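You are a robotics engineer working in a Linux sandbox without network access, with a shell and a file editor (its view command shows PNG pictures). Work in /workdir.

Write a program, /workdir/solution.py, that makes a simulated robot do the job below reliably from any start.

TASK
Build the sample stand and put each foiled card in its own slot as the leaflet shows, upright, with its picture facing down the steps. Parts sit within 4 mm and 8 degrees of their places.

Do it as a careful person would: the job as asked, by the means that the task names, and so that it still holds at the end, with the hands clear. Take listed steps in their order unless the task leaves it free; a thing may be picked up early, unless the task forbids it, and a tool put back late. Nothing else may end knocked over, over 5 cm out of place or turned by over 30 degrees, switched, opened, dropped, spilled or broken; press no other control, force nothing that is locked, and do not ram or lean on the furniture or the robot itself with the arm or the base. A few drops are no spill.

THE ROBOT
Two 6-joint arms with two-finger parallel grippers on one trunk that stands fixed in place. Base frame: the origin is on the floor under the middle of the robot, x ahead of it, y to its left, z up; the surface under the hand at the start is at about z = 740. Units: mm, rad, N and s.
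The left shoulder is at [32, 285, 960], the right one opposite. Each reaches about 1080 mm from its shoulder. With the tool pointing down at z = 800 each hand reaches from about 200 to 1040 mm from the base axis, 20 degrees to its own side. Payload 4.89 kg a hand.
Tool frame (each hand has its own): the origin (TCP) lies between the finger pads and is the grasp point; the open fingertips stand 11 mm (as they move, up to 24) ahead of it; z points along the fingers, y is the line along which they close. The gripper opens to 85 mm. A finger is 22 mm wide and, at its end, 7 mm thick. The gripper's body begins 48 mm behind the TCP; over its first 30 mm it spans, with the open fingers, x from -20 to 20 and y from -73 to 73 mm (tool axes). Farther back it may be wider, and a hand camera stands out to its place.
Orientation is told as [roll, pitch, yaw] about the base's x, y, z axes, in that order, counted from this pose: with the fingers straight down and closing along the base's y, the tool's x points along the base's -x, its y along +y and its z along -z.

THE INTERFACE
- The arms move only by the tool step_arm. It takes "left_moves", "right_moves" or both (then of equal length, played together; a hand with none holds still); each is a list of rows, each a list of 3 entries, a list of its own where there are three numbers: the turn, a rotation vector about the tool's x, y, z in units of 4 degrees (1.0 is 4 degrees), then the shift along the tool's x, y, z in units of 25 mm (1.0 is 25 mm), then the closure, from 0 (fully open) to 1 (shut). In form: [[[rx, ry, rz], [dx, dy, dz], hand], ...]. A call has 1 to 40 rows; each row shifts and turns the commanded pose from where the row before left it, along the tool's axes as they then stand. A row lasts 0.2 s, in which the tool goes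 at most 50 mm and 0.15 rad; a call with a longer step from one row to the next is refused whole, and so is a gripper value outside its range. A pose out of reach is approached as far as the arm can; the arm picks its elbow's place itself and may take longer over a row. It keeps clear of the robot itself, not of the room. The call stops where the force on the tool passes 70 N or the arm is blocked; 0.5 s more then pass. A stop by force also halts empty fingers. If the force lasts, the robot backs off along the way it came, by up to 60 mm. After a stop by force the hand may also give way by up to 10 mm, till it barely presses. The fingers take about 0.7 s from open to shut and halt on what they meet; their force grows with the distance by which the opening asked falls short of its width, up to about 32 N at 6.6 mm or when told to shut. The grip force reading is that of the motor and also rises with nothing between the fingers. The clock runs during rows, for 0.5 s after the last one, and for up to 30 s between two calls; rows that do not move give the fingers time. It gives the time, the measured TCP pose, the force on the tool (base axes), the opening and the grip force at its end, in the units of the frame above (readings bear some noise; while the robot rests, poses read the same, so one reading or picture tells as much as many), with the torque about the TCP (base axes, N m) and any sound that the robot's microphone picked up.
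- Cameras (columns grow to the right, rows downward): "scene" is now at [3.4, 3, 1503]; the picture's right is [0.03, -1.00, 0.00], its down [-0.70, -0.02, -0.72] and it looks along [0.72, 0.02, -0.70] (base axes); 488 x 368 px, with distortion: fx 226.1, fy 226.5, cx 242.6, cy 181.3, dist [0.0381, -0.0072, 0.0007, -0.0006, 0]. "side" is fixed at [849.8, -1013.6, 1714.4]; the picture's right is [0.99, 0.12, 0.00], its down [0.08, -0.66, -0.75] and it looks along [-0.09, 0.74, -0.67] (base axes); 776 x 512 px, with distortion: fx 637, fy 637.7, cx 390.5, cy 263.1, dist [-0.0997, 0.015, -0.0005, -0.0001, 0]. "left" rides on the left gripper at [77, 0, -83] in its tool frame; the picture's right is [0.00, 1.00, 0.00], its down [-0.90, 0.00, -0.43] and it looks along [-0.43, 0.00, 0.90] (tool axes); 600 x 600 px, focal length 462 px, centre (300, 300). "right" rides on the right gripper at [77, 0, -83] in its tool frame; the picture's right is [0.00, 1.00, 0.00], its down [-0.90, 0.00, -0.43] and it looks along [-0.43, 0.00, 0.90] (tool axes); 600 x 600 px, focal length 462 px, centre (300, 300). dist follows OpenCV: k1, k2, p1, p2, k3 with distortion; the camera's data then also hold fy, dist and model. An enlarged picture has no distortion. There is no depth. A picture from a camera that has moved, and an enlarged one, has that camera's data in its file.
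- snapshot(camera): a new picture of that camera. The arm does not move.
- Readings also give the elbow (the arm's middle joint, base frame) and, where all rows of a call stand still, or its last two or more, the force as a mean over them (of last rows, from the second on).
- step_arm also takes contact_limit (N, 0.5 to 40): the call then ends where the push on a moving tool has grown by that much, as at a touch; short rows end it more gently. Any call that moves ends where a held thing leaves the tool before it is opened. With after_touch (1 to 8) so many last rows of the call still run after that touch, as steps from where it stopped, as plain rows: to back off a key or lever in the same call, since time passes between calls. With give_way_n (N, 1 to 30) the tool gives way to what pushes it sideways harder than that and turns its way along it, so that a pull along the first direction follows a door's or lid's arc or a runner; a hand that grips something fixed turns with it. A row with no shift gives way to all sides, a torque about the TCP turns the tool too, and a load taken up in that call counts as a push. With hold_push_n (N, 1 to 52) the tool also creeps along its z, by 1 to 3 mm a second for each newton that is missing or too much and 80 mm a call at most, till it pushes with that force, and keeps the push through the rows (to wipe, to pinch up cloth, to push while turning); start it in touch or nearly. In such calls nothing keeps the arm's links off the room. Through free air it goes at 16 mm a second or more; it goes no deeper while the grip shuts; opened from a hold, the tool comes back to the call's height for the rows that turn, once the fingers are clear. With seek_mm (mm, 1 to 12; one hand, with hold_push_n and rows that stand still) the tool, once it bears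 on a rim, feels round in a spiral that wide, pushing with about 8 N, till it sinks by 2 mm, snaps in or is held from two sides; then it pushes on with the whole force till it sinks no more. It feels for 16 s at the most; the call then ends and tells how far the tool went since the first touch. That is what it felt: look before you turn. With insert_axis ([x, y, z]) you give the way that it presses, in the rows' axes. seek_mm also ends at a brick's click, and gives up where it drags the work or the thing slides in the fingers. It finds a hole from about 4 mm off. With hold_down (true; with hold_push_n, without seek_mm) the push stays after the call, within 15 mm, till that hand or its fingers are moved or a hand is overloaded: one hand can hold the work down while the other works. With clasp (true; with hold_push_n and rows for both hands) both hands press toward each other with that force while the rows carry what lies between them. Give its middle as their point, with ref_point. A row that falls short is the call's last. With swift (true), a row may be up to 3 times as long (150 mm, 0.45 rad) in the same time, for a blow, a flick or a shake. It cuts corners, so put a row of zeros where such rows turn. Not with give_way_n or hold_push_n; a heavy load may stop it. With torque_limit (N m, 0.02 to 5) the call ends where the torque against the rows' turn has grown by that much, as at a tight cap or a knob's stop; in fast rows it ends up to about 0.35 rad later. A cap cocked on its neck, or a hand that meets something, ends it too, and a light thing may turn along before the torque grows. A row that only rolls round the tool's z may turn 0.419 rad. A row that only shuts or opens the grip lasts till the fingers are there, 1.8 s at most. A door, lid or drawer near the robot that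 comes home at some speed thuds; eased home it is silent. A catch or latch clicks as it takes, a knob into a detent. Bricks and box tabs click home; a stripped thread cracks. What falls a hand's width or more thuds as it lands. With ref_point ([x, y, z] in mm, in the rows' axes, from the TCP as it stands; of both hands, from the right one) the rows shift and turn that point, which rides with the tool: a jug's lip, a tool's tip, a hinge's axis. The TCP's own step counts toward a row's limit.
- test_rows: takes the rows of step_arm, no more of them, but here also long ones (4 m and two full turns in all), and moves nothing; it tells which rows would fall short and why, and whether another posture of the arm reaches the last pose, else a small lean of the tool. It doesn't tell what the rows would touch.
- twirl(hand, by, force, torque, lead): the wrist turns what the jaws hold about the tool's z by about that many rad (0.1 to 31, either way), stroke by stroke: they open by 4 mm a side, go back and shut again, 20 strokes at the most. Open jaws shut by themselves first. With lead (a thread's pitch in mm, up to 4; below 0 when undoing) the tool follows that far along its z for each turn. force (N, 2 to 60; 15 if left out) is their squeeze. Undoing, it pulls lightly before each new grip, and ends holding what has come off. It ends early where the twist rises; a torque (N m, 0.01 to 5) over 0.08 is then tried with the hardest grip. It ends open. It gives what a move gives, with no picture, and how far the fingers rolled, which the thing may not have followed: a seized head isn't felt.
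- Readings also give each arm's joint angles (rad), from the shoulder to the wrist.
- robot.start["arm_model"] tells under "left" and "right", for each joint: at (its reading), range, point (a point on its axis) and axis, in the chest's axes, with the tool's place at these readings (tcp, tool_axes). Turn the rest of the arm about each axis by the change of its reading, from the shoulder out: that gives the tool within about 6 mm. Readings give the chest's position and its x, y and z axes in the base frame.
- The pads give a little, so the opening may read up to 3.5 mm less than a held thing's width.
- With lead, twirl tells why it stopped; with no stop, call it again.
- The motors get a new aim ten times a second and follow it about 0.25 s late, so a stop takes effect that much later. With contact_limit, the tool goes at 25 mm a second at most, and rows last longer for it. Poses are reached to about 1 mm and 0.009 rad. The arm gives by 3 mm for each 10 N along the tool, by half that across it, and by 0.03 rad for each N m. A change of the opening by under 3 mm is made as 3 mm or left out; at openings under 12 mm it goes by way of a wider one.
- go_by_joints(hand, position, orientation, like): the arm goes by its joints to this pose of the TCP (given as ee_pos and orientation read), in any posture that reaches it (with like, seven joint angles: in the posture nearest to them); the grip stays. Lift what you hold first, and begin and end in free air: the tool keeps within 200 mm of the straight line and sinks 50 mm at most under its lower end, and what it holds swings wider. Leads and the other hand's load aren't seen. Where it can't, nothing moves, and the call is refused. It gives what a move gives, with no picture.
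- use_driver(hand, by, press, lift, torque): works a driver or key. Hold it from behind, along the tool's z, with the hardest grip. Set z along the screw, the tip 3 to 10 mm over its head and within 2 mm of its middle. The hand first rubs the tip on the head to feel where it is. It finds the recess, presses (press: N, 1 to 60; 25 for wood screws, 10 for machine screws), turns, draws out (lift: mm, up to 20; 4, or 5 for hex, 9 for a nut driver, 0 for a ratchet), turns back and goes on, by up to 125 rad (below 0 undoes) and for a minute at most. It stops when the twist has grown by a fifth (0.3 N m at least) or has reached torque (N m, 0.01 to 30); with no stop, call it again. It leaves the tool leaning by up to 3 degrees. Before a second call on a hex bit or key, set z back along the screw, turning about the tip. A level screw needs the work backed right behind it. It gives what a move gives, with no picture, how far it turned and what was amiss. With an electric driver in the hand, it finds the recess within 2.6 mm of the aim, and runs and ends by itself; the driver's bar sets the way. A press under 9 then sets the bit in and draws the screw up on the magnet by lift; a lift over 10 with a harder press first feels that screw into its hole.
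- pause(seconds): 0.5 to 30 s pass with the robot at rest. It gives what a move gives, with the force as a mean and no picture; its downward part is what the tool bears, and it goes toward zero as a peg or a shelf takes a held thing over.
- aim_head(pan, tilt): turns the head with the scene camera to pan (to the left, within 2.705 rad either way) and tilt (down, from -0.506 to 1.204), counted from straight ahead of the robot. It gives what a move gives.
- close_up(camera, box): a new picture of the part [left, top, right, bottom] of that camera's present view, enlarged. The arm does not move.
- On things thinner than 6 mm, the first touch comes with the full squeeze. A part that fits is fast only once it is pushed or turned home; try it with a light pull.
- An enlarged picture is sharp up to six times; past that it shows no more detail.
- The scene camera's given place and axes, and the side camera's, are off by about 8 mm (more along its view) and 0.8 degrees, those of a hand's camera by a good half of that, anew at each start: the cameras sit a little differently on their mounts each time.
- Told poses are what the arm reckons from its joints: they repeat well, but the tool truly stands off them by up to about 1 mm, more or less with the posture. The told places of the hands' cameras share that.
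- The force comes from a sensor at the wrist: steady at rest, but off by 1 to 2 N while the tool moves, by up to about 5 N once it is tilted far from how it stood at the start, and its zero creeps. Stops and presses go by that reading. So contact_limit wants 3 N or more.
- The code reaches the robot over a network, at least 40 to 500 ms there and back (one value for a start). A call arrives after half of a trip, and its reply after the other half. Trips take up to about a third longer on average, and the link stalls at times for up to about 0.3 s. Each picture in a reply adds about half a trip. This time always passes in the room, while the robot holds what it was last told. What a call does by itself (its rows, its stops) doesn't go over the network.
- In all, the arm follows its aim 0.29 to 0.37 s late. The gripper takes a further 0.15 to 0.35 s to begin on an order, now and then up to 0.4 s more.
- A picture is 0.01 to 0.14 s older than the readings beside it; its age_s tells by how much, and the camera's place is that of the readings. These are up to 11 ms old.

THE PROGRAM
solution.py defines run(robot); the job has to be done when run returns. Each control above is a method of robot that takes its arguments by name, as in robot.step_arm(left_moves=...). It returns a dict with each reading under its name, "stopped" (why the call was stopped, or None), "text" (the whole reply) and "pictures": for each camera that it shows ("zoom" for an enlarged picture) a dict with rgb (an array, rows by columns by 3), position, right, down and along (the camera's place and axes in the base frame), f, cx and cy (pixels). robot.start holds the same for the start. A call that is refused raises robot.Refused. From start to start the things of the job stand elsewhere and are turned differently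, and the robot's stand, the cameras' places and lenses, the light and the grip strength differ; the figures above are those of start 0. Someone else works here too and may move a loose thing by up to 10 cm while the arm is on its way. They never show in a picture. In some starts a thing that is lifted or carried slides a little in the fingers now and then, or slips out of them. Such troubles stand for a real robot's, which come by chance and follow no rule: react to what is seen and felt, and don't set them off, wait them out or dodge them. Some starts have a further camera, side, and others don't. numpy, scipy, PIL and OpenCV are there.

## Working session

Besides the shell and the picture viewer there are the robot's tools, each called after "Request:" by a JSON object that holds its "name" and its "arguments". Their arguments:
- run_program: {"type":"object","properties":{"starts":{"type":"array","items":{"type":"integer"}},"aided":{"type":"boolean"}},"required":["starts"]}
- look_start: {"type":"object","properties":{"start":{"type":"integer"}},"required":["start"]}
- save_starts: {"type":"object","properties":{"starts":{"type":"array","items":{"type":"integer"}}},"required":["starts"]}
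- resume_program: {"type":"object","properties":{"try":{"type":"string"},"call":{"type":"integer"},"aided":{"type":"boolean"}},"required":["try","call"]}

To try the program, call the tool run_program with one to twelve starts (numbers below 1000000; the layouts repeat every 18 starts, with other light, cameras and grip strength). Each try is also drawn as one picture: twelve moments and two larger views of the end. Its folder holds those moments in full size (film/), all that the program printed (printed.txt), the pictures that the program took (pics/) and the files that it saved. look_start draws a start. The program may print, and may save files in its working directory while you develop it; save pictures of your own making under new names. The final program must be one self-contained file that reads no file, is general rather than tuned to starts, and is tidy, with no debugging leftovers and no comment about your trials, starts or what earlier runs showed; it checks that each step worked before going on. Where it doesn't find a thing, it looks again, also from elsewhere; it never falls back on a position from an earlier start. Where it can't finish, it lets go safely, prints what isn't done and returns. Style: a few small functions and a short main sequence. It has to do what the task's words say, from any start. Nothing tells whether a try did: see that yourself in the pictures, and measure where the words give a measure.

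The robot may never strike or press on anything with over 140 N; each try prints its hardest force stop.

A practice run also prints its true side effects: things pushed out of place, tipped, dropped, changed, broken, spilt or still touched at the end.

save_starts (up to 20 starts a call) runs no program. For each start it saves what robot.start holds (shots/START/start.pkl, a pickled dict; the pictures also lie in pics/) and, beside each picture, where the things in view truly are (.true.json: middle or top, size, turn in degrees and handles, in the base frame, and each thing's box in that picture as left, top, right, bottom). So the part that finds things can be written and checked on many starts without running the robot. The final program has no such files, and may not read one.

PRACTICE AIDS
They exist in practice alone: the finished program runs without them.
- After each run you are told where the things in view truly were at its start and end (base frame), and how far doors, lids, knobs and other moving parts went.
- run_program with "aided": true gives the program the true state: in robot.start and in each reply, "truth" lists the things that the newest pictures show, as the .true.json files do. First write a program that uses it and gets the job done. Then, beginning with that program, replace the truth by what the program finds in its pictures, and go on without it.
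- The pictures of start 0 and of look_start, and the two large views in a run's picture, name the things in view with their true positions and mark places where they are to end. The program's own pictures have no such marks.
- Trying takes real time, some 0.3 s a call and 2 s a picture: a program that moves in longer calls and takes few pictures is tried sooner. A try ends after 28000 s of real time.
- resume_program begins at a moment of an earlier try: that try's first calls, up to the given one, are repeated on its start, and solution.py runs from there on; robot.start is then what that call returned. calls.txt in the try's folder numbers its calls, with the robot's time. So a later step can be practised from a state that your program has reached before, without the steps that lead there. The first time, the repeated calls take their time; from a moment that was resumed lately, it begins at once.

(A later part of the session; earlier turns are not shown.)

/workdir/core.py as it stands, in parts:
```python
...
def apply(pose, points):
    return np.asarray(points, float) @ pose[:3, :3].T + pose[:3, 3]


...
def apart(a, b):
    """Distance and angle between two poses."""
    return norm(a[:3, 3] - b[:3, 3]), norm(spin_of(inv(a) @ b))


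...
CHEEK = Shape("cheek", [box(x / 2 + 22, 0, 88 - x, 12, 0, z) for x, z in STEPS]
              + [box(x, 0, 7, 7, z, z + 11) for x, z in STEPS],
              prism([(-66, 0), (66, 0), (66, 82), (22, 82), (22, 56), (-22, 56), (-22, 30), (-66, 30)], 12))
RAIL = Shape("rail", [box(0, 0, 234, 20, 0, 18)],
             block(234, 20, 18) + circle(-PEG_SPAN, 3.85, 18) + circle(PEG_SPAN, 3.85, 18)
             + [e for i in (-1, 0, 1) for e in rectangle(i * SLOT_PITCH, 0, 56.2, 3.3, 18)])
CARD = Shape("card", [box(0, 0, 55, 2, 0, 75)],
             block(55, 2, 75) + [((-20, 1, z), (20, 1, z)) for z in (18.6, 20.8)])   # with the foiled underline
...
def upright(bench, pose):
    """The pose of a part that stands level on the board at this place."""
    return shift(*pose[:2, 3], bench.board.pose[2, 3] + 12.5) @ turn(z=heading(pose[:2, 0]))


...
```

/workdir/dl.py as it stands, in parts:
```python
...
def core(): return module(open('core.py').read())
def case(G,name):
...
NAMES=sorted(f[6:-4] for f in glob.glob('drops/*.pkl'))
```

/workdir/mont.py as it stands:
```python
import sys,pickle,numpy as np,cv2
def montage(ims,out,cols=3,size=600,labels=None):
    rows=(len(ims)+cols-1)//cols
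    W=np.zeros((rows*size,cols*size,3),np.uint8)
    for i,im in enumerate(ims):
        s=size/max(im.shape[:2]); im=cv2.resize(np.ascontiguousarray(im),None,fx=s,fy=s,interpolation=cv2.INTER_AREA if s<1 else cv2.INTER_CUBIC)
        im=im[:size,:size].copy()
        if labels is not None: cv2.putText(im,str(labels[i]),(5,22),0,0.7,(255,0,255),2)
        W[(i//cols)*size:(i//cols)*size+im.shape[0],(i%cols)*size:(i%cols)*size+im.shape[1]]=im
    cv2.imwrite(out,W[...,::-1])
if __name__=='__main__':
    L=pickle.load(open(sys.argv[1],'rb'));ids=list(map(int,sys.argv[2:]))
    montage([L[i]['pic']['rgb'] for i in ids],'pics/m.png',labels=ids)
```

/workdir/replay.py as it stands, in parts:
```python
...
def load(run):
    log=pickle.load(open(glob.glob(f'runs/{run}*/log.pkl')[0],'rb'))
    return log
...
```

```bash
cd /workdir && sed -n 800,1172p core.py
```

```text
    bench.board.pose = plinth.pose @ board
    return views


def upright(bench, pose):
    """The pose of a part that stands level on the board at this place."""
    return shift(*pose[:2, 3], bench.board.pose[2, 3] + 12.5) @ turn(z=heading(pose[:2, 0]))


def level(bench, part):
    distance, angle = apart(part.pose, upright(bench, part.pose))
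    return distance < 3 and angle < 4


def identify(bench, views, shape, label, pose):
    """The part that fits the views best near a proposed pose, and its share."""
    part, rolls = Thing(shape, pose), [turn(x=a) for a in (0, 30, 60)]
    part.label, part.pivot, things = label, shape.middle, bench.things + [part]
    share = search(views, things, {part: TUMBLED}, rolls if shape is RAIL else rolls[:1], (12, 5, 2, 0))
    if share > 0.25:
        if shape is not CHEEK:
            turn_to_marks(views, part, things)
        share = search(views, things, {part: TUMBLED}, LENGTHWISE)
    part.pivot = np.zeros(3)
    if level(bench, part):
        part.pose = upright(bench, part.pose)
        share = fit(views, things, {part: LYING})[part]
    return part, share


def overlaps(part, things):
    return any(gap(solids([(part.pose, part.shape.boxes)]), solids([(t.pose, t.shape.boxes)])) < -5 for t in things)


def lacking(bench):
    """The shape and the label of each part that is not known to be anywhere."""
    needed = Counter((place[0], wanted(place)) for place in PLACES)
    return list((needed - Counter((t.shape, t.label) for t in bench.things)).elements())


def find_part(bench, views, shape, label, least):
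    """Adds the best find of a part of this kind to the known things, if the views bear out this share of it."""
    best = None
    for pose in proposals(views, bench.things, shape, label[0] if label else "wood")[:6]:
        part, share = identify(bench, views, shape, label, pose)
        if share > least and not overlaps(part, [t for t in bench.things if t.shape is shape]):
            best, least = part, share
        if best and least > SURE:
            break
    if best:
        bench.things.append(best)
        bench.focus = best.pose[:2, 3]


def find_lacking(bench, views):
    """Finds the parts that are plain to see first, since they help to tell what hides the others."""
    for least in (SURE, SURE, 0.55):
        for shape, label in lacking(bench)[::-1]:
            find_part(bench, views, shape, label, least)


def find_cards(bench, views):
    """Replaces the loose cards by those that stand in the slots of the rack or the stand, and tells them apart."""
    bench.things = [t for t in bench.things if t not in bench.loose(CARD)]
    places = [place for place in bench.todo() if place[0] is CARD]
    poses = [bench.board.pose @ shift(x, y, 12) @ turn(z=90) for x, y in RACK_SLOTS]
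    cards = [Thing(CARD, pose) for pose in poses + [seat(bench, p) for p in places if all(supports(bench, p))]]
    shares = fit(views, bench.things + cards, dict.fromkeys(cards, SLOTTED))
    cards = [card for card in sorted(cards, key=shares.get, reverse=True) if shares[card] > 0.45][:len(places)]
    bench.things += cards
    label_cards(views, cards, [wanted(place) for place in places], bench.things)


def overview(bench):
    return bench.watch(np.array([830, 0, TABLE_Z]), 1150)


def rack_views(bench):
    return visit(bench, bench.right, bench.board.pose, [(-20, -265, 220, 0, 0), (-130, -265, 210, 0, 0)])


def survey(bench):
    """Finds the board, the plinth and the parts, and how the cameras sit."""
    for hand in bench.hands:
        bench.move(hand, *next(paths(hand, hand.pose, hand.home)))
    whole = overview(bench)
    bench.board, bench.plinth = bench.things = find_board_and_plinth(whole)
    fit([whole], bench.things, dict.fromkeys(bench.things, (20, 20, 0.01, 0.01, 0.01, 4)), reaches=(25, 8, 3))
    left = calibrate(bench, bench.left)
    left += visit(bench, bench.left, bench.board.pose, [(-60, 200, 290, 0, -15), (-130, 310, 260, 0, 0)])
    right, rack = calibrate(bench, bench.right), rack_views(bench)
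    fit(left + right + rack, bench.things, {bench.board: (20, 20, 3, 0.05, 0.05, 3)}, reaches=(30, 8, 3, 0))
    find_cards(bench, rack)
    fit([whole], bench.things, {whole.mount: (8, 8, 8, 1, 1, 1)}, [bench.board, bench.plinth], (60, 15, 5))
    find_lacking(bench, left + right + [whole])
    fit([whole], bench.things, {whole.mount: (3, 3, 3, 0.3, 0.3, 0.3)}, bench.things)
    bench.head, bench.surveyed = whole.mount.pose, True


def inspect(bench):
    """Looks at the stand from the front and strikes off the topmost parts that do not sit in their places."""
    views = visit(bench, bench.right, bench.plinth.pose, [(-150, -20, 250, 0, 25)])
    park(bench, *bench.hands)
    views.append(bench.watch(apply(bench.plinth.pose, (0, 0, 70)), 380))
    loose = {t: SLOTTED if t.shape is CARD else STANDING for t in (bench.plinth, *bench.built.values())}
    shares = fit(views, bench.things, {**loose, views[-1].mount: HEAD})
    bearing = [thing for place in bench.built for thing in supports(bench, place)]
    bench.built = {place: part for place, part in bench.built.items()
                   if part in bearing or seated(bench, place, part, shares[part])}
    return views


def look_again(bench):
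    """Checks the stand and finds the loose parts anew."""
    views = inspect(bench)
    if any(place[0] is not CARD for place in bench.todo()):
        views += visit(bench, bench.left, bench.board.pose,
                       [(-130, 310, 260, 0, 0), (-60, 200, 290, 0, -15), (-40, 120, 280, -90, 0)])
        views += visit(bench, bench.right, bench.board.pose, [(-40, -140, 280, 90, 0)])
        park(bench, *bench.hands)
        find_parts(bench, views + [overview(bench)])
    else:
        find_cards(bench, views + rack_views(bench))


# ---------------------------------------------------------------- choosing a grip

# For each shape the places (x, z) that the fingertips may reach down to, the best first.
HOLDS = {CHEEK: [(10, 24)], RAIL: [(x, 3) for x in (0, 30, -30, 60, -60, 100, -100)],
         CARD: [(0, z) for z in (19, 28, 38, 50)]}


def holds(shape):
    """Tool poses in a shape's frame that hold it by its flat sides, each with how awkward it is."""
    for (x, z), lean, yaw in itertools.product(HOLDS[shape], np.arange(-45, 46, 7.5), (0, 180)):
        tips = shift(x, 0, z + 10 * abs(np.sin(np.radians(lean))))
        yield (norm(np.subtract((x, z), HOLDS[shape][0])) ** 2 / 150 + max(lean, -2 * lean) / 3,
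               tips @ turn(z=yaw) @ turn(y=-lean) @ DOWN @ shift(z=-fingertip(shape.size[1])))


def resting(part):
    """The poses that a part may be gripped as: a rail may be reversed, and rolls square in the closing fingers."""
    if part.shape is not RAIL:
        return [(0, part.pose)]
    return [(2 * abs(roll), part.pose @ turn(z=yaw) @ shift(z=9) @ turn(x=roll) @ shift(z=abs(roll) / 3.3 - 9))
            for yaw in (0, 180) for roll in (0, 10, -10, 20, -20)]


def opening_for(part, tool):
    """An opening of the fingers that clears the part when the tool is at this pose."""
    return max(14, part.shape.size[1:] @ abs(tool[:3, 1] @ part.pose[:3, 1:3]) + 9)


def plan(bench, part, goal, limit=np.inf):
    """The hand, the hold and the tool's pose at the pick that take a part to a goal with the most to spare."""
    options, poses = [], resting(part)
    for (cost, hold), hand in itertools.product(holds(part.shape), bench.hands):
        at_goal = hand.spare(goal @ hold)
        for extra, pose in poses if at_goal > 5 else ():
            spare = min(at_goal, hand.spare(pose @ hold))
            if spare > 5:
                options.append((cost + extra + max(0, 40 - spare) ** 2 / 30, hand, hold, pose @ hold))
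    others = bench.obstacles(skip=[part])
    for cost, hand, hold, tool in sorted(options, key=lambda option: option[0]):
        gripper = gripper_boxes(opening_for(part, tool))
        load = [(np.eye(4), gripper_boxes(part.shape.size[1])), (inv(hold), part.shape.boxes)]
        if (cost < limit and all(gap(solids([(pose, gripper)]), others) > 1 for pose in (tool, goal @ hold))
                and gap(solids([(hold, gripper)]), solids([(np.eye(4), part.shape.boxes)])) > 2
                and route(hand, shift(z=LIFT) @ tool, shift(z=LIFT) @ goal @ hold, load, others, SAG[part.shape])):
            return hand, hold, tool
    return None


def free_spots(bench, part):
    """Places on the board with room to set a part down."""
    others = bench.obstacles(skip=[part, bench.board], table=False)
    for y, yaw, x in itertools.product((220, 270, 170, 320), (0, 60, 120), (-20, 30, -70)):
        spot = bench.board.pose @ shift(x, y, 12) @ turn(z=yaw)
        if apart(spot, part.world())[0] > 50 and gap(solids([(spot, part.shape.boxes)]), others) > 22:
            yield spot


# ---------------------------------------------------------------- picking and placing

def pick(bench, part, hand, hold, tool):
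    """Looks at a part from above, grips it and lifts it."""
    park(bench, *(other for other in bench.hands if other is not hand))
    relative, opening = inv(part.pose) @ tool, opening_for(part, tool)
    height = part.shape.size[2] - HOLDS[part.shape][0][1] + 6
    travel(bench, hand, hand.drawn_in(shift(z=height + 30) @ tool, 5), opening)
    views = [bench.look(hand)]
    if (fit(views, bench.things, {part: SLOTTED}, reaches=(1.5, 0))[part] if part.shape is CARD
            else search(views, bench.things, {part: LYING}, LENGTHWISE)) < SEEN[part.shape]:
        raise Trouble(f"the {part.shape.name} is not where it was")
    tool = part.pose @ relative
    bench.move(hand, shift(z=height) @ tool, stride=15)
    if bench.feel(hand, tool, 3) > 3.5:
        raise Trouble(f"the fingers met something beside the {part.shape.name}")
    bench.grip(hand, 0)
    if not holding(hand, part):
        raise Trouble(f"the {part.shape.name} is not in the grip")
    error = inv(hold) @ inv(tool) @ hand.pose @ hold
    part.pose, part.holder = inv(hold) @ shift(*-error[:3, 3] * (1, 0, 1)), hand
    part.pivot, part.origin, part.grasped = apply(hold, (0, 0, 14)), part.world(), part.pose
    bench.move(hand, shift(z=LIFT) @ hand.pose, stride=8)


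def holding(hand, part):
    return -1.5 < hand.opening - part.shape.size[1] < 3


def glance(bench, hand, part):
    return [bench.look(hand), bench.watch(part.world()[:3, 3], 330)]


def find_in_fingers(bench, hand, part, views):
    """Finds how far a held part has slid or turned since it was gripped."""
    part.pose = part.grasped
    if not holding(hand, part) or search(views, bench.things, {part: SLIDING}, SLID, (8, 3, 0)) < 0.35:
        raise Trouble(f"the {part.shape.name} is not seen in the fingers")


def measure(bench, hand, part, place, earlier):
    """Fits the held part and its supports to new views and to the hand's earlier ones; returns the hand's views."""
    views = earlier + glance(bench, hand, part)
    stand = {**dict.fromkeys(supports(bench, place), STANDING), views[-1].mount: HEAD}
    fit(views, bench.things, stand, reaches=(6, 2.5, 1))
    if not earlier:
        find_in_fingers(bench, hand, part, views)
    fit(views, bench.things, {part: HELD, **stand}, reaches=(0.7, 0) if part.shape is CARD else (2, 0.7, 0))
    views[-2].outdated = part
    return views[:-1]


def nudged(hand, part, goal):
    """The tool's pose, whole millimetres and half degrees away as the arm moves, that sets the part best over a goal."""
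    feet = [(x * min(part.shape.size[0] / 2, PEG_SPAN), 0, 0) for x in (-1, 1)]
    needed = np.rint(2 * spin_of(goal @ inv(part.world()))) / 2
    options = []
    for extra in itertools.product((0, -0.5, 0.5), repeat=3):
        tool = shift(*hand.pose[:3, 3]) @ turn(*needed + extra) @ shift(*-hand.pose[:3, 3]) @ hand.pose
        misses = apply(goal, feet) - apply(tool @ part.pose, feet)
        way = np.rint(misses.mean(0))
        options.append((abs(misses - way)[:, :2].max() + 0.2 * apart(tool @ part.pose, goal)[1], shift(*way) @ tool))
    return min(options, key=lambda option: option[0])[1]


def lower(bench, hand, part, goal):
    """Lowers the held part from just over its place; tells whether it went in rather than landing on the rim."""
    for height in (6, 4, 2):
        bench.feel(hand, nudged(hand, part, shift(z=DEPTH[part.shape] + height) @ goal), 4)

    def sink(height, stride):
        return bench.feel(hand, shift(z=goal[2, 3] + height - part.world()[2, 3]) @ hand.pose, stride)

    if sink(DEPTH[part.shape] - 3, 0.5) < 1.6 and sink(-1, 0.8) < 3.5:
        return True
    if part.shape is CHEEK:
        bench.seek(hand)
    return part.shape is CHEEK and sink(-1, 0.8) < 3.5


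def insert(bench, hand, part, place):
    """Measures and lowers until the held part is in its place, aiming a little to each side in later attempts."""
    def above(height):
        return shift(z=DEPTH[part.shape] + height) @ seat(bench, place) @ inv(part.pose)

    for aside in ((0, 0), (0, 0), (0, 0.6), (0, -0.6), (0.8, 0), (-0.8, 0)):
        back, sag = above(0)[:2, 0], SAG[part.shape]
        travel(bench, hand, hand.drawn_in(shift(*40 * back / norm(back)) @ above(40 + sag / 2), 5), sag=sag)
        views = measure(bench, hand, part, place, [])
        travel(bench, hand, above(22))
        bench.feel(hand, above(8), 4)
        measure(bench, hand, part, place, views)
        if lower(bench, hand, part, seat(bench, place) @ shift(*aside)):
            return
        bench.move(hand, shift(z=25) @ hand.pose, stride=5)
    raise Trouble(f"the {part.shape.name} does not go into its place")


def let_go(bench, hand, part):
    part.pose, part.holder, part.pivot = part.world(), None, np.zeros(3)
    bench.grip(hand, opening_for(part, hand.pose))
    bench.move(hand, hand.drawn_in(shift(z=65) @ hand.pose, 5), stride=12)


def set_down(bench, hand, part, spot):
    """Lowers the held part at a spot until it touches, and lets go."""
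    travel(bench, hand, shift(z=LIFT + 15) @ spot @ inv(part.pose), sag=SAG[part.shape])
    find_in_fingers(bench, hand, part, glance(bench, hand, part))
    for height in (22, 18, 15):
        bench.feel(hand, nudged(hand, part, shift(z=height) @ spot), 4)
    bench.feel(hand, shift(z=-24) @ hand.pose, 0.8)
    let_go(bench, hand, part)
    part.pose = spot


def bring_near(bench, part):
    """Moves a part that is awkward to reach to a free place on the board."""
    for spot in itertools.islice(free_spots(bench, part), 8):
        way = plan(bench, part, spot)
        if way:
            pick(bench, part, *way)
            return set_down(bench, way[0], part, spot)
    raise Trouble(f"no hand can get at the {part.shape.name}")


def fill(bench, place):
    """Takes the right part to a place and checks that it sits there."""
    parts = [part for part in bench.loose(place[0]) if part.label == wanted(place)]
    if not parts:
        raise Trouble(f"the {describe(place)} is not in sight")
    part = min(parts, key=lambda each: each.pose[0, 3])
    if part.shape is not CARD and not plan(bench, part, seat(bench, place), 45):
        bring_near(bench, part)
    way = plan(bench, part, seat(bench, place))
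    if not way:
        raise Trouble(f"no hand can take the {describe(place)} to its place")
    hand = way[0]
    pick(bench, part, *way)
    insert(bench, hand, part, place)
    let_go(bench, hand, part)
    views = glance(bench, hand, part)
    loose = {**dict.fromkeys([part] + supports(bench, place), STANDING), views[-1].mount: HEAD}
    shares = fit(views, bench.things, loose, reaches=(2.5, 1, 0))
    if not seated(bench, place, part, shares[part]):
        raise Trouble(f"the {describe(place)} does not sit right")
    bench.built[place] = part


def retreat(bench):
    """Frees both hands and parks them: what is still held goes back to where it was picked up."""
    for hand in bench.hands:
        for part in [t for t in bench.things if t.holder is hand]:
            if holding(hand, part):
                bench.move(hand, hand.drawn_in(shift(z=LIFT) @ hand.pose, 5), stride=8)
                set_down(bench, hand, part, part.origin)
            else:
                part.pose, part.holder = part.origin, None
        if hand.closure == 1:
            bench.grip(hand, hand.opening + 10)
        if hand.pose[2, 3] < TABLE_Z + 220:
            bench.move(hand, hand.drawn_in(shift(z=70) @ hand.pose, 5), stride=12)
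    park(bench, *bench.hands)


def build(bench):
    """Fills the places in the leaflet's order and checks the finished stand."""
    (look_again if bench.surveyed else survey)(bench)
    for place in bench.todo():
        fill(bench, place)
    inspect(bench)
    if bench.todo():
        raise Trouble(f"the {describe(bench.todo()[0])} is not in its place")


def run(robot):
    bench, setbacks = Bench(robot), []
    while setbacks.count(len(bench.built)) < 4 and len(setbacks) < 15:
        try:
            if setbacks:
                retreat(bench)
            build(bench)
            print("The stand is built and all nine cards are in their slots.")
            return
        except (Trouble, robot.Refused) as trouble:
            print(f"Setback: {trouble}.")
            setbacks.append(len(bench.built))
    try:
        retreat(bench)
    except (Trouble, robot.Refused) as trouble:
        print(f"The hands are not clear: {trouble}.")
    print("Not done:", ", ".join(describe(place) for place in bench.todo()))
```

```bash
cd /workdir && cat devhook.py ed.py mkstate.py resumehook.py exp_drop.py dl.py tstray.py tplan.py brief.py
```

```text
# ================= development harness (not part of the final program) =================
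import pickle as _pickle, time as _time, traceback as _tb
np.set_printoptions(precision=2, suppress=True, linewidth=170)
class _Rec:
    def __init__(s, robot):
        s._r = robot; s.start = robot.start; s.Refused = robot.Refused; s.log = [('start', {}, s._strip(robot.start))]
    def _strip(s, r):
        r = dict(r)
        if 'pictures' in r:
            r['pictures'] = {c: {**p, 'rgb': cv2.imencode('.png', np.ascontiguousarray(p['rgb']), [cv2.IMWRITE_PNG_COMPRESSION, 1])[1]} for c, p in r['pictures'].items()}
        return r
    def __getattr__(s, name):
        f = getattr(s._r, name)
        def call(**k):
            r = f(**k); s.log.append((name, k, s._strip(r)))
            if r.get('stopped'): print('   #%d STOP' % (len(s.log) - 1), r['stopped'].replace('the force on the tool changed by as much as was asked', 'touch').split('; the commanded')[0])
            for line in r['text'].splitlines():
                if any(w in line.lower() for w in ('sound', 'heard', 'thud', 'click', 'seek', 'felt')): print('   #%d' % (len(s.log) - 1), line)
            return r
        return call
def _p(pose):
    return '%s %s' % (pose[:3, 3], Rotation.from_matrix(pose[:3, :3]).as_euler('xyz', degrees=True))
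_fit = fit; _cur = [None]; _FITHOOK = [None]
_quiet = [0]
_search = search
def search(views, things, loose, *a, **k):
    thing = next(iter(loose)); before = thing.pose; _quiet[0] += 1
    try: out = _search(views, things, loose, *a, **k)
    finally: _quiet[0] -= 1
    d = inv(before @ shift(*thing.pivot)) @ thing.pose @ shift(*thing.pivot)
    print('   #%d search(%d views) %s%s %.2f d=%s' % (len(_cur[0].log) - 1 if _cur[0] else -1, len(views), thing.shape.name, '*' if thing.holder else '', out, ' '.join('%.2f' % v for v in np.r_[d[:3, 3], spin_of(d)])))
    if _FITHOOK[0]: _FITHOOK[0](views, things, {thing: None}, (), {thing: out})
    return out
_seated = seated
def seated(bench, place, part, share):
    middle = shift(z=part.shape.size[2] / 2); out = _seated(bench, place, part, share)
    print('   SEATED', describe(place), out, '%.2f' % share, '%.2f mm %.2f deg' % apart(part.pose @ middle, seat(bench, place) @ middle), (part.pose @ middle)[:3, 3])
    return out
def fit(views, things, loose, anchors=(), *a, **k):
    if _quiet[0]: return _fit(views, things, loose, anchors, *a, **k)
    before = {t: t.pose for t in loose}
    out = _fit(views, things, loose, anchors, *a, **k)
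    txt = []
    for t in loose:
        d = inv(before[t] @ shift(*t.pivot)) @ t.pose @ shift(*t.pivot)
        txt.append('%s%s %.2f d=%s' % (t.shape.name if t.shape else 'cam', '*' if t.holder else '', out.get(t, 0), ' '.join('%.2f' % v for v in np.r_[d[:3, 3], spin_of(d)])))
    if len(txt) > 5: txt = txt[:1] + [' '.join('%.2f' % v for v in out.values())]
    print('   #%d fit(%d views)' % (len(_cur[0].log) - 1 if _cur[0] else -1, len(views)), ' | '.join(txt))
    if _FITHOOK[0]: _FITHOOK[0](views, things, loose, anchors, out)
    return out
_survey = survey
def survey(bench):
    _survey(bench)
    if isinstance(bench.robot, _Rec): cv2.imwrite('leaflet.png', bench.watch(apply(bench.board.pose, (260, -110, 170)), 330).rgb[..., ::-1].astype(np.uint8))
    else:
        n = len(bench.robot.log)
        if bench.robot.all[n][0] == 'close_up': bench.robot.close_up()
    for h in bench.hands: print('SURVEY mount', h.name, _p(inv(HAND_CAMERA) @ h.mount.pose))
    print('SURVEY head', _p(bench.head))
    for t in bench.things: print('SURVEY', t.shape.name, t.label, _p(t.pose))
_look_again = look_again
def look_again(bench):
    _look_again(bench)
    for t in bench.loose(CHEEK, RAIL, CARD): print('AGAIN', t.shape.name, t.label, _p(t.pose))
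_plan = plan
def plan(bench, part, goal, *a, **k):
    out = _plan(bench, part, goal, *a, **k)
    if not out: print('PLAN none'); return out
    if a: return out
    hand, hold, tool = out[:3]
    print('PLAN', part.shape.name, part.label, part.pose[:3, 3], hand.name, 'tool z', tool[:3, 2], 'x', tool[:3, 0], 'hold', hold[:3, 3], 'spare %.0f %.0f' % (hand.spare(tool), hand.spare(goal @ hold)))
    return out
_feel = Bench.feel
def feel(self, hand, pose, *a, **k):
    z0 = hand.pose[:3, 3]; out = _feel(self, hand, pose, *a, **k); r = _cur[0].log[-1][2]
    print('   #%d feel went %s left %.2f F %s T %s' % (len(_cur[0].log) - 1, hand.pose[:3, 3] - z0, out, r[hand.name + '_contact_force'], r[hand.name + '_torque']), _miss())
    return out
Bench.feel = feel
_grip = Bench.grip
def grip(self, hand, opening):
    _grip(self, hand, opening); r = _cur[0].log[-1][2]
    print('   #%d grip %.0f -> %.1f  %.1f N  F %s' % (len(_cur[0].log) - 1, opening, hand.opening, r[hand.name + '_gripper_force'], r[hand.name + '_contact_force']))
Bench.grip = grip
_nudged = nudged
def nudged(hand, part, goal):
    feet = [(x * min(part.shape.size[0] / 2, PEG_SPAN), 0, 0) for x in (-1, 1)]
    _last[:] = hand, part, goal, feet
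    return _nudged(hand, part, goal)
_last = []
def _miss():
    if not _last or not _last[1].holder: return ''
    hand, part, goal, feet = _last
    m = apply(inv(goal) @ part.world(), feet) - feet
    return 'miss %.2f | %.2f %.2f' % (m[0, 0], m[0, 1], m[1, 1])
_run = run
def run(robot):
    rec = _cur[0] = _Rec(robot); t0 = _time.process_time()
    try: _run(rec)
    except Exception: print(_tb.format_exc())
    finally:
        print('\n' * 3 + ' ' * 2000 + '\ncpu', round(_time.process_time() - t0, 1), 'calls', len(rec.log))
        _pickle.dump(rec.log, open('log.pkl', 'wb'))
class Ed:
    def __init__(s,f='core.py'): s.f=f; s.s=open(f).read()
    def rep(s,a,b,cnt=1):
        assert s.s.count(a)==cnt,(a,s.s.count(a)); s.s=s.s.replace(a,b)
    def between(s,a,b,new):
        i=s.s.index(a); j=s.s.index(b,i) if b else len(s.s); s.s=s.s[:i]+new+s.s[j:]
    def save(s):
        open(s.f,'w').write(s.s); open('solution.py','w').write(open('core.py').read()+open('devhook.py').read())
"""mkstate.py RUN N [exp file]: solution.py that resumes with the bench state after call N"""
import sys,base64,io,contextlib
from replay import *
def state(run,N):
    d=glob.glob(f'runs/{run}*')[0]
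    G=module(open(d+'/solution.py').read());log=load(run)
    off=G['_pick_state'](log[0][2])['N'] if '_STATES' in G else 0
    rb=Replay(log,N-off);G['_cur'][0]=rb;B=[]
    init=G['Bench'].__init__
    def grab(s,r): init(s,r);B.append(s)
    G['Bench'].__init__=grab
    with contextlib.redirect_stdout(io.StringIO()):
        try:G['_run'](rb)
        except End:pass
    b=B[0];assert len(rb.log)-1==N-off,len(rb.log)
    T=lambda t:dict(shape=t.shape.name,pose=t.pose,holder=t.holder.name if t.holder else None,pivot=t.pivot,label=t.label,origin=t.origin,grasped=t.grasped)
    st=rb.start;sc={k:v for k,v in st['pictures']['scene'].items() if k!='rgb'};sc['shape']=st['pictures']['scene']['rgb'].shape
    return dict(N=N,t=[l[2]['t'] for l in rb.log if 't' in l[2]][-1],at=np.r_[b.left.pose[:3,3],b.right.pose[:3,3]],things=[T(t) for t in b.things],built={(p[0].name,*p[1:]):b.things.index(t) for p,t in b.built.items()},head=b.head,
        mounts=[h.mount.pose for h in b.hands],closures=[h.closure for h in b.hands],scene=sc,start={k:st[k] for k in('arm_model','chest position')})
def cached(run,N):
    import os
    f=f'states/{run}_{N}.pkl';os.makedirs('states',exist_ok=True)
    if not os.path.exists(f): pickle.dump(state(run,int(N)),open(f,'wb'))
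    return pickle.load(open(f,'rb'))
if __name__=='__main__':
    S=[cached(*a.split(':')) for a in sys.argv[1:] if ':' in a]
    for s in S: print(s['N'],'t',s['t'],'built',len(s['built']),'held',[t['shape'] for t in s['things'] if t['holder']])
    src=open('core.py').read()+open('devhook.py').read()+'\n_STATES = _pickle.loads(%r)\n'%pickle.dumps(S)+open('resumehook.py').read()
    for a in sys.argv[1:]:
        if a.endswith('.py'): src+=open(a).read()
    open('solution.py','w').write(src)
_init = Bench.__init__
def _pick_state(start):
    return min(_STATES, key=lambda s: norm(s['at'] - np.r_[start['left_ee_pos'], start['right_ee_pos']]) + 0.1 * abs(s['t'] - start['t']))
def _resume(self, robot):
    _STATE = _pick_state(robot.start); print('RESUMED', _STATE['N'], _STATE['t'], robot.start['t'])
    sc = dict(_STATE['scene']); sc['rgb'] = np.zeros(sc.pop('shape'), np.uint8)
    robot.start = {**robot.start, **_STATE['start'], 'pictures': {'scene': sc}}
    _init(self, robot)
    shapes = {s.name: s for s in (BOARD, PLINTH, CHEEK, RAIL, CARD)}
    for d in _STATE['things']:
        t = Thing(shapes[d['shape']], d['pose'], getattr(self, d['holder']) if d['holder'] else None)
        t.pivot, t.label, t.origin, t.grasped = d['pivot'], d['label'], d['origin'], d['grasped']
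        self.things.append(t)
    self.board, self.plinth = self.things[:2]
    self.built = {(shapes[p[0]], *p[1:]): self.things[i] for p, i in _STATE['built'].items()}
    self.head, self.surveyed = _STATE['head'], True
    for h, m, c in zip(self.hands, _STATE['mounts'], _STATE['closures']): h.mount.pose, h.closure = m, c
Bench.__init__ = _resume
def _round(bench, point):
    hand = bench.left if point[1] > 0 else bench.right
    st = [(*apply(turn(z=yaw), (-110, 0, 220)), yaw, 15) for yaw in (-100, 0, 100)] + [(0, 0, 220, 0, -15)]
    views = visit(bench, hand, shift(point[0], point[1], TABLE_Z + 12), st)
    park(bench, *bench.hands)
    return views + [bench.watch(np.r_[point[:2], TABLE_Z + 40], 450)]
def _drop(bench, place, rng):
    parts = [part for part in bench.loose(place[0]) if part.label == wanted(place)]
    part = min(parts, key=lambda each: each.pose[0, 3])
    way = plan(bench, part, seat(bench, place)); hand = way[0]
    pick(bench, part, *way)
    def above(height): return shift(z=DEPTH[part.shape] + height) @ seat(bench, place) @ inv(part.pose)
    back, sag = above(0)[:2, 0], SAG[part.shape]
    goal = hand.drawn_in(shift(*40 * back / norm(back)) @ above(40 + sag / 2), 5)
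    load = [(np.eye(4), gripper_boxes(hand.opening)), (part.pose, part.shape.boxes)]
    rows = hand.rows(route(hand, hand.pose, goal, load, bench.obstacles(), sag), 40)
    k = int(rng.integers(1, max(3, min(len(rows) - 3, 12))))
    hand.closure = 1 - (hand.opening + 12) / 85
    rows = rows[:k + 3]
    for r in rows[k:]: r[2] = hand.closure
    bench.step(hand, rows)
    point = part.world()[:3, 3]
    bench.things.remove(part)
    bench.move(hand, hand.drawn_in(shift(z=40) @ hand.pose))
    print('DROP', describe(place), 'row', k, 'at', point, 'call', len(_cur[0].log) - 1)
    _DROPS.append((place, point, _round(bench, point), list(bench.things)))
_DROPS = []
def build(bench):
    rng = np.random.default_rng(int(bench.left.pose[0, 3] + bench.right.pose[1, 3] * 7 + 5000))
    todo = bench.todo()
    if todo[0][0] is not CARD: todo = [p for p in todo if p[0] is todo[0][0]]
    for place in todo[:3]:
        try: _drop(bench, place, rng)
        except Trouble as t: print('TROUBLE', t); retreat(bench)
"""loader for the drop cases"""
import pickle,glob,numpy as np,cv2,sys
from replay import module,overlay,montage
def core(): return module(open('core.py').read())
def case(G,name):
    d=pickle.load(open(f'drops/{name}.pkl','rb'))
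    sh={s.name:s for s in (G[k] for k in('BOARD','PLINTH','CHEEK','RAIL','CARD'))}
    class R: start={'arm_model':d['arm'],'chest position':d['chest'],**{h+k:v for h,s in(('left',1),('right',-1)) for k,v in(('_ee_pos',[560,430*s,1030]),('_orientation',[0,0,0]),('_gripper_width',85))}}
    b=G['Bench'](R)
    for n,p,l,pl in d['things']:
        t=G['Thing'](sh[n],p);t.label=l;b.things.append(t)
        for q in pl:b.built[(sh[q[0]],*q[1:])]=t
    b.board,b.plinth=b.things[:2];b.surveyed=True
    V=[]
    for v in d['views']:
        w=G['View'](v,v['camera'],G['Thing'](None,np.eye(4)),[]);w.grippers=v['grippers'];V.append(w)
    d['shape']=sh[d['shape']];d['place']=(d['shape'],*d['place'][1:])
    return b,V,d
NAMES=sorted(f[6:-4] for f in glob.glob('drops/*.pkl'))
from dl import *
import time
G=core();globals().update({k:v for k,v in G.items() if not k.startswith('__')})
np.set_printoptions(precision=1,suppress=True,linewidth=150)
import os
os.makedirs('found',exist_ok=True)
idf=G['identify'];L=[]
def ident(*a):
    o=idf(*a);L.append('%s%.2f'%(a[2].name[0:2],o[1]));return o
G['identify']=ident
for name in [n for n in NAMES if len(sys.argv)<2 or any(n.startswith(a) for a in sys.argv[1:])]:
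    b,V,d=case(G,name);sh=d['shape'];t0=time.time();L.clear()
    loose=b.loose(sh) if sh is CARD else b.loose(CHEEK,RAIL)
    shares=fit(V,b.things,dict.fromkeys(loose,SLOTTED)) if loose else {}
    gone=[t for t in loose if shares[t]<.6 and sh is not CARD]
    b.things=[t for t in b.things if t not in gone]
    old=list(b.things);G['find_lacking'](b,V);out=[]
    for t in b.things:
        if t in old:continue
        c=apply(t.pose,t.shape.middle);T=[q for q in d['truth'] if (t.label[1] if t.label else t.shape.name) in q['name']]
        tr=min(T,key=lambda q:norm(c-q['centre']))
        out.append('%s e%.1f tilt %.0f/%d face %s'%(t.label or t.shape.name,norm(c-tr['centre']),np.degrees(np.arccos(np.clip(t.pose[2,2],-1,1))),tr['tilt'],t.pose[:3,1]))
    print(name,'%.0fs'%(time.time()-t0),'kept',np.array(list(shares.values()))*10,' '.join(L[:14]),'\n    ',' | '.join(out),'LACK',[l or s.name for s,l in lacking(b)])
    pickle.dump([(t.shape.name,t.pose,t.label) for t in b.things if t not in old or sh is not CARD],open(f'found/{name}.pkl','wb'))
"""plans the whole job on the true layouts, without the robot"""
from replay import *
import json,time
G=module();globals().update(G)
for i in map(int,sys.argv[1:]):
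    st=pickle.load(open(f'shots/{i}/start.pkl','rb'))
    th={(t['name'],tuple(t['centre'])):t for f in glob.glob(f'shots/{i}/pics/*.true.json') for t in json.load(open(f))['things']}
    class R: start=st
    b=Bench(R)
    ch=sorted(k[1] for k in th if 'cheek' in k[0]);B=shift(ch[0][0]+83,ch[0][1]-330,740)
    b.board=Thing(BOARD,B);b.plinth=Thing(PLINTH,B@shift(10,-20,12));b.things=[b.board,b.plinth]+[Thing(CHEEK,shift(*c[:2],752)) for c in ch]
    for k,t in th.items():
        if 'rail' in k[0]: b.things.append(Thing(RAIL,shift(*k[1][:2],752)@turn(z=t['yaw']) if t['tilt']<5 else shift(973,140.1,748.5)@turn(z=-83.56)@turn(y=2.36)@turn(x=-19)))
    labs=[('black','wreath'),('black','flower'),('blue','wreath'),('blue','star'),('cream','wreath'),('blue','flower'),('cream','flower'),('black','star'),('cream','star')]
    for (x,y),l in zip(RACK_SLOTS,labs):
        c=Thing(CARD,B@shift(x,y,12)@turn(z=90));c.label=l;b.things.append(c)
    out=[];t0=time.time()
    for place in PLACES:
        parts=[t for t in b.loose(place[0]) if t.shape is not CARD or t.label==LEAFLET[place[1]][place[2]]]
        part=min(parts,key=lambda t:t.pose[0,3]);goal=seat(b,place)
        try:
            way=_plan(b,part,goal,45)
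            if not way:
                for spot in itertools.islice(free_spots(b,part),8):
                    way=_plan(b,part,spot)
                    if way: out.append('[stage %s]'%(spot[:2,3],));break
                else: raise Trouble
            hand,hold,tool=way
            lean=np.degrees(np.arcsin(-hold[2,0]));cross=np.degrees(np.arcsin(abs(tool[2,1])))
            out.append('%s%+.0f%s%s(%d)'%(hand.name[0],lean,'x%.0f'%cross if cross>1 else '','@%.0f'%apply(hold,(0,0,24))[0] if part.shape is RAIL else '',min(hand.spare(tool),hand.spare(goal@hold))))
        except Trouble: out.append('FAIL')
        part.pose=goal;b.built[place]=part
    print(i,B[:2,3],' '.join(out),'%.0fs'%(time.time()-t0))
import sys,re
for run in sys.argv[1:]:
    L=open('runs/'+run+'/printed.txt').read().splitlines();out=[]
    for l in L:
        if l.startswith('PLAN'):
            m=re.search(r'PLAN (\w+).*(left|right) tool z \[(.*?)\]',l)
            out.append('|%s:%s'%(m[1][:2],m[2][0]) if m else '|none')
        elif re.search(r'search\(2 views\) \w+\*',l):
            m=re.search(r'#(\d+).*\* (\S+) d=(.*)',l);d=list(map(float,m[3].split()))
            out.append(m[2][1:]+('(#%s %.0f,%.0f,%.0f)'%(m[1],d[0],d[2],d[4]) if max(map(abs,d))>2.5 else ''))
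        elif 'Setback' in l or 'Traceback' in l or 'thud' in l or 'Not done' in l: out.append('\n  !!'+l[:130]+'\n')
        elif 'SEATED' in l and 'False' in l: out.append('\n  '+l+'\n')
        elif 'is built' in l: out.append('DONE')
    print('==',run,' '.join(out))
```

```bash
cd /workdir && cat replay.py show.py | head -120; ls found drops; cat > tlist.py <<'E'
from dl import *
G=core();globals().update({k:v for k,v in G.items() if not k.startswith('__')})
np.set_printoptions(precision=2,suppress=True,linewidth=170)
for name in NAMES:
    b,V,d=case(G,name);F=pickle.load(open(f'found/{name}.pkl','rb'))
    for n,p,l in F:
        sh={'card':CARD,'rail':RAIL,'cheek':CHEEK}.get(n)
        if sh is d['shape'] and (sh is CARD or apart(p,upright(b,p))[0]>1 or apart(p,upright(b,p))[1]>1):
            q=inv(b.board.pose)@p
            print(name,n,l,'mid',np.round(apply(q,sh.middle)),'normal',q[:3,1],'up',q[:3,2])
E
python3 tlist.py
```

```text
"""replay.py RUN [fit numbers to draw]: runs core.py on the recorded replies"""
import sys,pickle,glob,numpy as np,cv2
from mont import montage
class End(BaseException): pass
def load(run):
    log=pickle.load(open(glob.glob(f'runs/{run}*/log.pkl')[0],'rb'))
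    return log
def dec(r):
    r=dict(r)
    if 'pictures' in r: r['pictures']={c:{**p,'rgb':cv2.imdecode(p['rgb'],1)} for c,p in r['pictures'].items()}
    return r
class Replay:
    Refused=ValueError
    def __init__(s,log,stop=10**9): s.all=log;s.log=[log[0]];s.start=dec(log[0][2]);s.stop=stop
    def __getattr__(s,name):
        def call(**k):
            i=len(s.log)
            if i>=len(s.all) or i>s.stop or s.all[i][0]!=name: print('replay ends at',i,name);raise End
            s.log.append(s.all[i]);return dec(s.all[i][2])
        return call
def module(src=None):
    G={};exec(compile(src or open('core.py').read()+open('devhook.py').read(),'core','exec'),G);return G
def overlay(G,view,things,show=None,k=1.5):
    im=cv2.resize(view.rgb.astype(np.uint8),None,fx=k,fy=k,interpolation=cv2.INTER_CUBIC)
    sight=G['clear_edges'](view,things)
    for t in things:
        if len(sight[t])==0 or (show is not None and t not in show):continue
        _,px,_=G['edge_lines'](view,t,sight[t]);m=G['match_edges'](view,t,sight[t],0)
        ok=set(m[0][abs(G['edge_terms'](view,t,m,[])[0])<1])
        for i,u in zip(sight[t],px):
            cv2.circle(im,tuple((((u+.5)*k-.5)*16).astype(int).tolist()),14,(0,255,0) if i in ok else (255,0,0),-1,cv2.LINE_AA,4)
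    return im
if __name__=='__main__':
    own='-own' in sys.argv
    args=[a for a in sys.argv[1:] if a!='-own']
    G=module(open(glob.glob(f'runs/{args[0]}*/solution.py')[0]).read() if own else None);want=list(map(int,args[1:]));ims={}
    rb=Replay(load(args[0]),max(want) if want else 10**9);G['_cur'][0]=rb
    def hook(views,things,loose,anchors,out):
        n=len(rb.log)-1
        if n in want: ims[n]=[overlay(G,v,things,list(out)) for v in views]
    G['_FITHOOK'][0]=hook
    try:G['_run'](rb)
    except End:pass
    finally:
        if ims: montage([i for n in ims for i in ims[n]],'pics/m.png',min(3,sum(map(len,ims.values()))),660,[n for n in ims for i in ims[n]])
"""show.py RUN n n n : raw pictures of these calls"""
import sys
from replay import *
log=load(sys.argv[1]);ids=list(map(int,sys.argv[2:]))
if not ids: ids=[i for i,l in enumerate(log) if i and 'pictures' in l[2] and l[2]['pictures']]
ims=[list(dec(log[i][2])['pictures'].values())[0]['rgb'] for i in ids]
c=min(len(ims),4 if len(ims)>6 else 3 if len(ims)>4 else 2)
montage(ims,'pics/m.png',c,{1:1000,2:900,3:660,4:500}[c],ids)
drops:
013_0.pkl
013_1.pkl
013_2.pkl
014_0.pkl
014_1.pkl
014_2.pkl
015_0.pkl
015_1.pkl
016_0.pkl
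016_1.pkl
016_2.pkl
017_0.pkl
017_1.pkl
018_0.pkl
018_1.pkl
018_2.pkl
019_0.pkl
019_1.pkl
020_0.pkl

found:
013_0.pkl
013_1.pkl
013_2.pkl
014_0.pkl
014_1.pkl
014_2.pkl
015_0.pkl
015_1.pkl
016_0.pkl
016_1.pkl
016_2.pkl
017_0.pkl
017_1.pkl
018_0.pkl
018_1.pkl
018_2.pkl
019_0.pkl
019_1.pkl
020_0.pkl
013_0 card ('cream', 'flower') mid [ -33. -190.   63.] normal [-1. -0. -0.] up [-0.    0.01  1.  ]
013_1 card ('blue', 'star') mid [-81. -69.  28.] normal [ 0.37 -0.   -0.93] up [-0.93  0.05 -0.37]
013_1 card ('cream', 'flower') mid [ -33. -190.   62.] normal [-1. -0. -0.] up [-0.  0.  1.]
013_2 card ('black', 'wreath') mid [-100. -236.   58.] normal [-1.   -0.01  0.  ] up [ 0.01 -0.78  0.63]
013_2 card ('blue', 'star') mid [-81. -69.  28.] normal [ 0.37 -0.   -0.93] up [-0.93  0.05 -0.37]
013_2 card ('cream', 'flower') mid [ -33. -189.   63.] normal [-1.   -0.01  0.  ] up [0. 0. 1.]
014_0 card ('black', 'star') mid [   5. -194.   52.] normal [-1.    0.01 -0.  ] up [ 0.01  1.   -0.  ]
014_1 card ('cream', 'wreath') mid [  10. -109.  123.] normal [-1.    0.01  0.  ] up [-0.   -0.91  0.41]
014_1 card ('black', 'star') mid [   5. -194.   52.] normal [-1.    0.01 -0.  ] up [-0.01 -1.   -0.  ]
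014_2 card ('blue', 'flower') mid [ -62. -272.   57.] normal [-0.83 -0.13  0.54] up [0.53 0.08 0.84]
014_2 card ('cream', 'wreath') mid [  10. -109.  123.] normal [-1.   -0.    0.01] up [ 0.   -0.92  0.4 ]
014_2 card ('black', 'star') mid [   5. -193.   52.] normal [ 1.   -0.01 -0.  ] up [-0.01 -1.    0.  ]
015_0 card ('cream', 'wreath') mid [   2. -203.   62.] normal [-0.98 -0.   -0.2 ] up [-0.2   0.    0.98]
015_1 card ('blue', 'flower') mid [ -28. -225.   96.] normal [-0.2   0.    0.98] up [0.98 0.04 0.2 ]
016_0 card ('blue', 'wreath') mid [  55. -133.  158.] normal [-1.    0.03 -0.01] up [-0.01  0.    1.  ]
016_1 card ('black', 'flower') mid [  35. -221.   26.] normal [-0.  0.  1.] up [ 1. -0.  0.]
016_1 card ('blue', 'wreath') mid [  55. -132.  159.] normal [-1.    0.03  0.  ] up [ 0. -0.  1.]
016_2 card ('black', 'flower') mid [  35. -221.   26.] normal [-0.    0.01  1.  ] up [ 1. -0.  0.]
016_2 card ('blue', 'wreath') mid [  55. -132.  159.] normal [-1.    0.03  0.  ] up [ 0. -0.  1.]
017_0 cheek None mid [-57. 176.  28.] normal [ 0.   -0.35  0.94] up [ 0.28 -0.9  -0.33]
017_1 cheek None mid [-57. 176.  28.] normal [-0.   -0.35  0.94] up [ 0.28 -0.9  -0.33]
018_0 rail None mid [-25. 211.  39.] normal [ 0.55 -0.83 -0.  ] up [ 0. -0.  1.]
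018_1 rail None mid [-19. 140.  22.] normal [ 0. -0. -1.] up [ 0.29 -0.96  0.  ]
018_2 rail None mid [-19. 140.  22.] normal [-0.    0.01  1.  ] up [ 0.29 -0.96  0.01]
018_2 rail None mid [ 83. 138.  38.] normal [0.82 0.58 0.05] up [ 0.04 -0.15  0.99]
019_0 cheek None mid [ 84. 331.  59.] normal [0.   1.   0.02] up [-0.   -0.02  1.  ]
019_0 cheek None mid [-51.  42.  36.] normal [ 0. -0.  1.] up [ 0.05 -1.   -0.  ]
019_1 cheek None mid [ 53. 213.  26.] normal [-0.01 -0.23  0.97] up [ 0.01 -0.97 -0.23]
019_1 cheek None mid [-51.  40.  37.] normal [0. 0. 1.] up [ 0.04 -1.    0.  ]
020_0 rail None mid [ -9. 177.  39.] normal [ 0.42 -0.91 -0.  ] up [ 0. -0.  1.]
```

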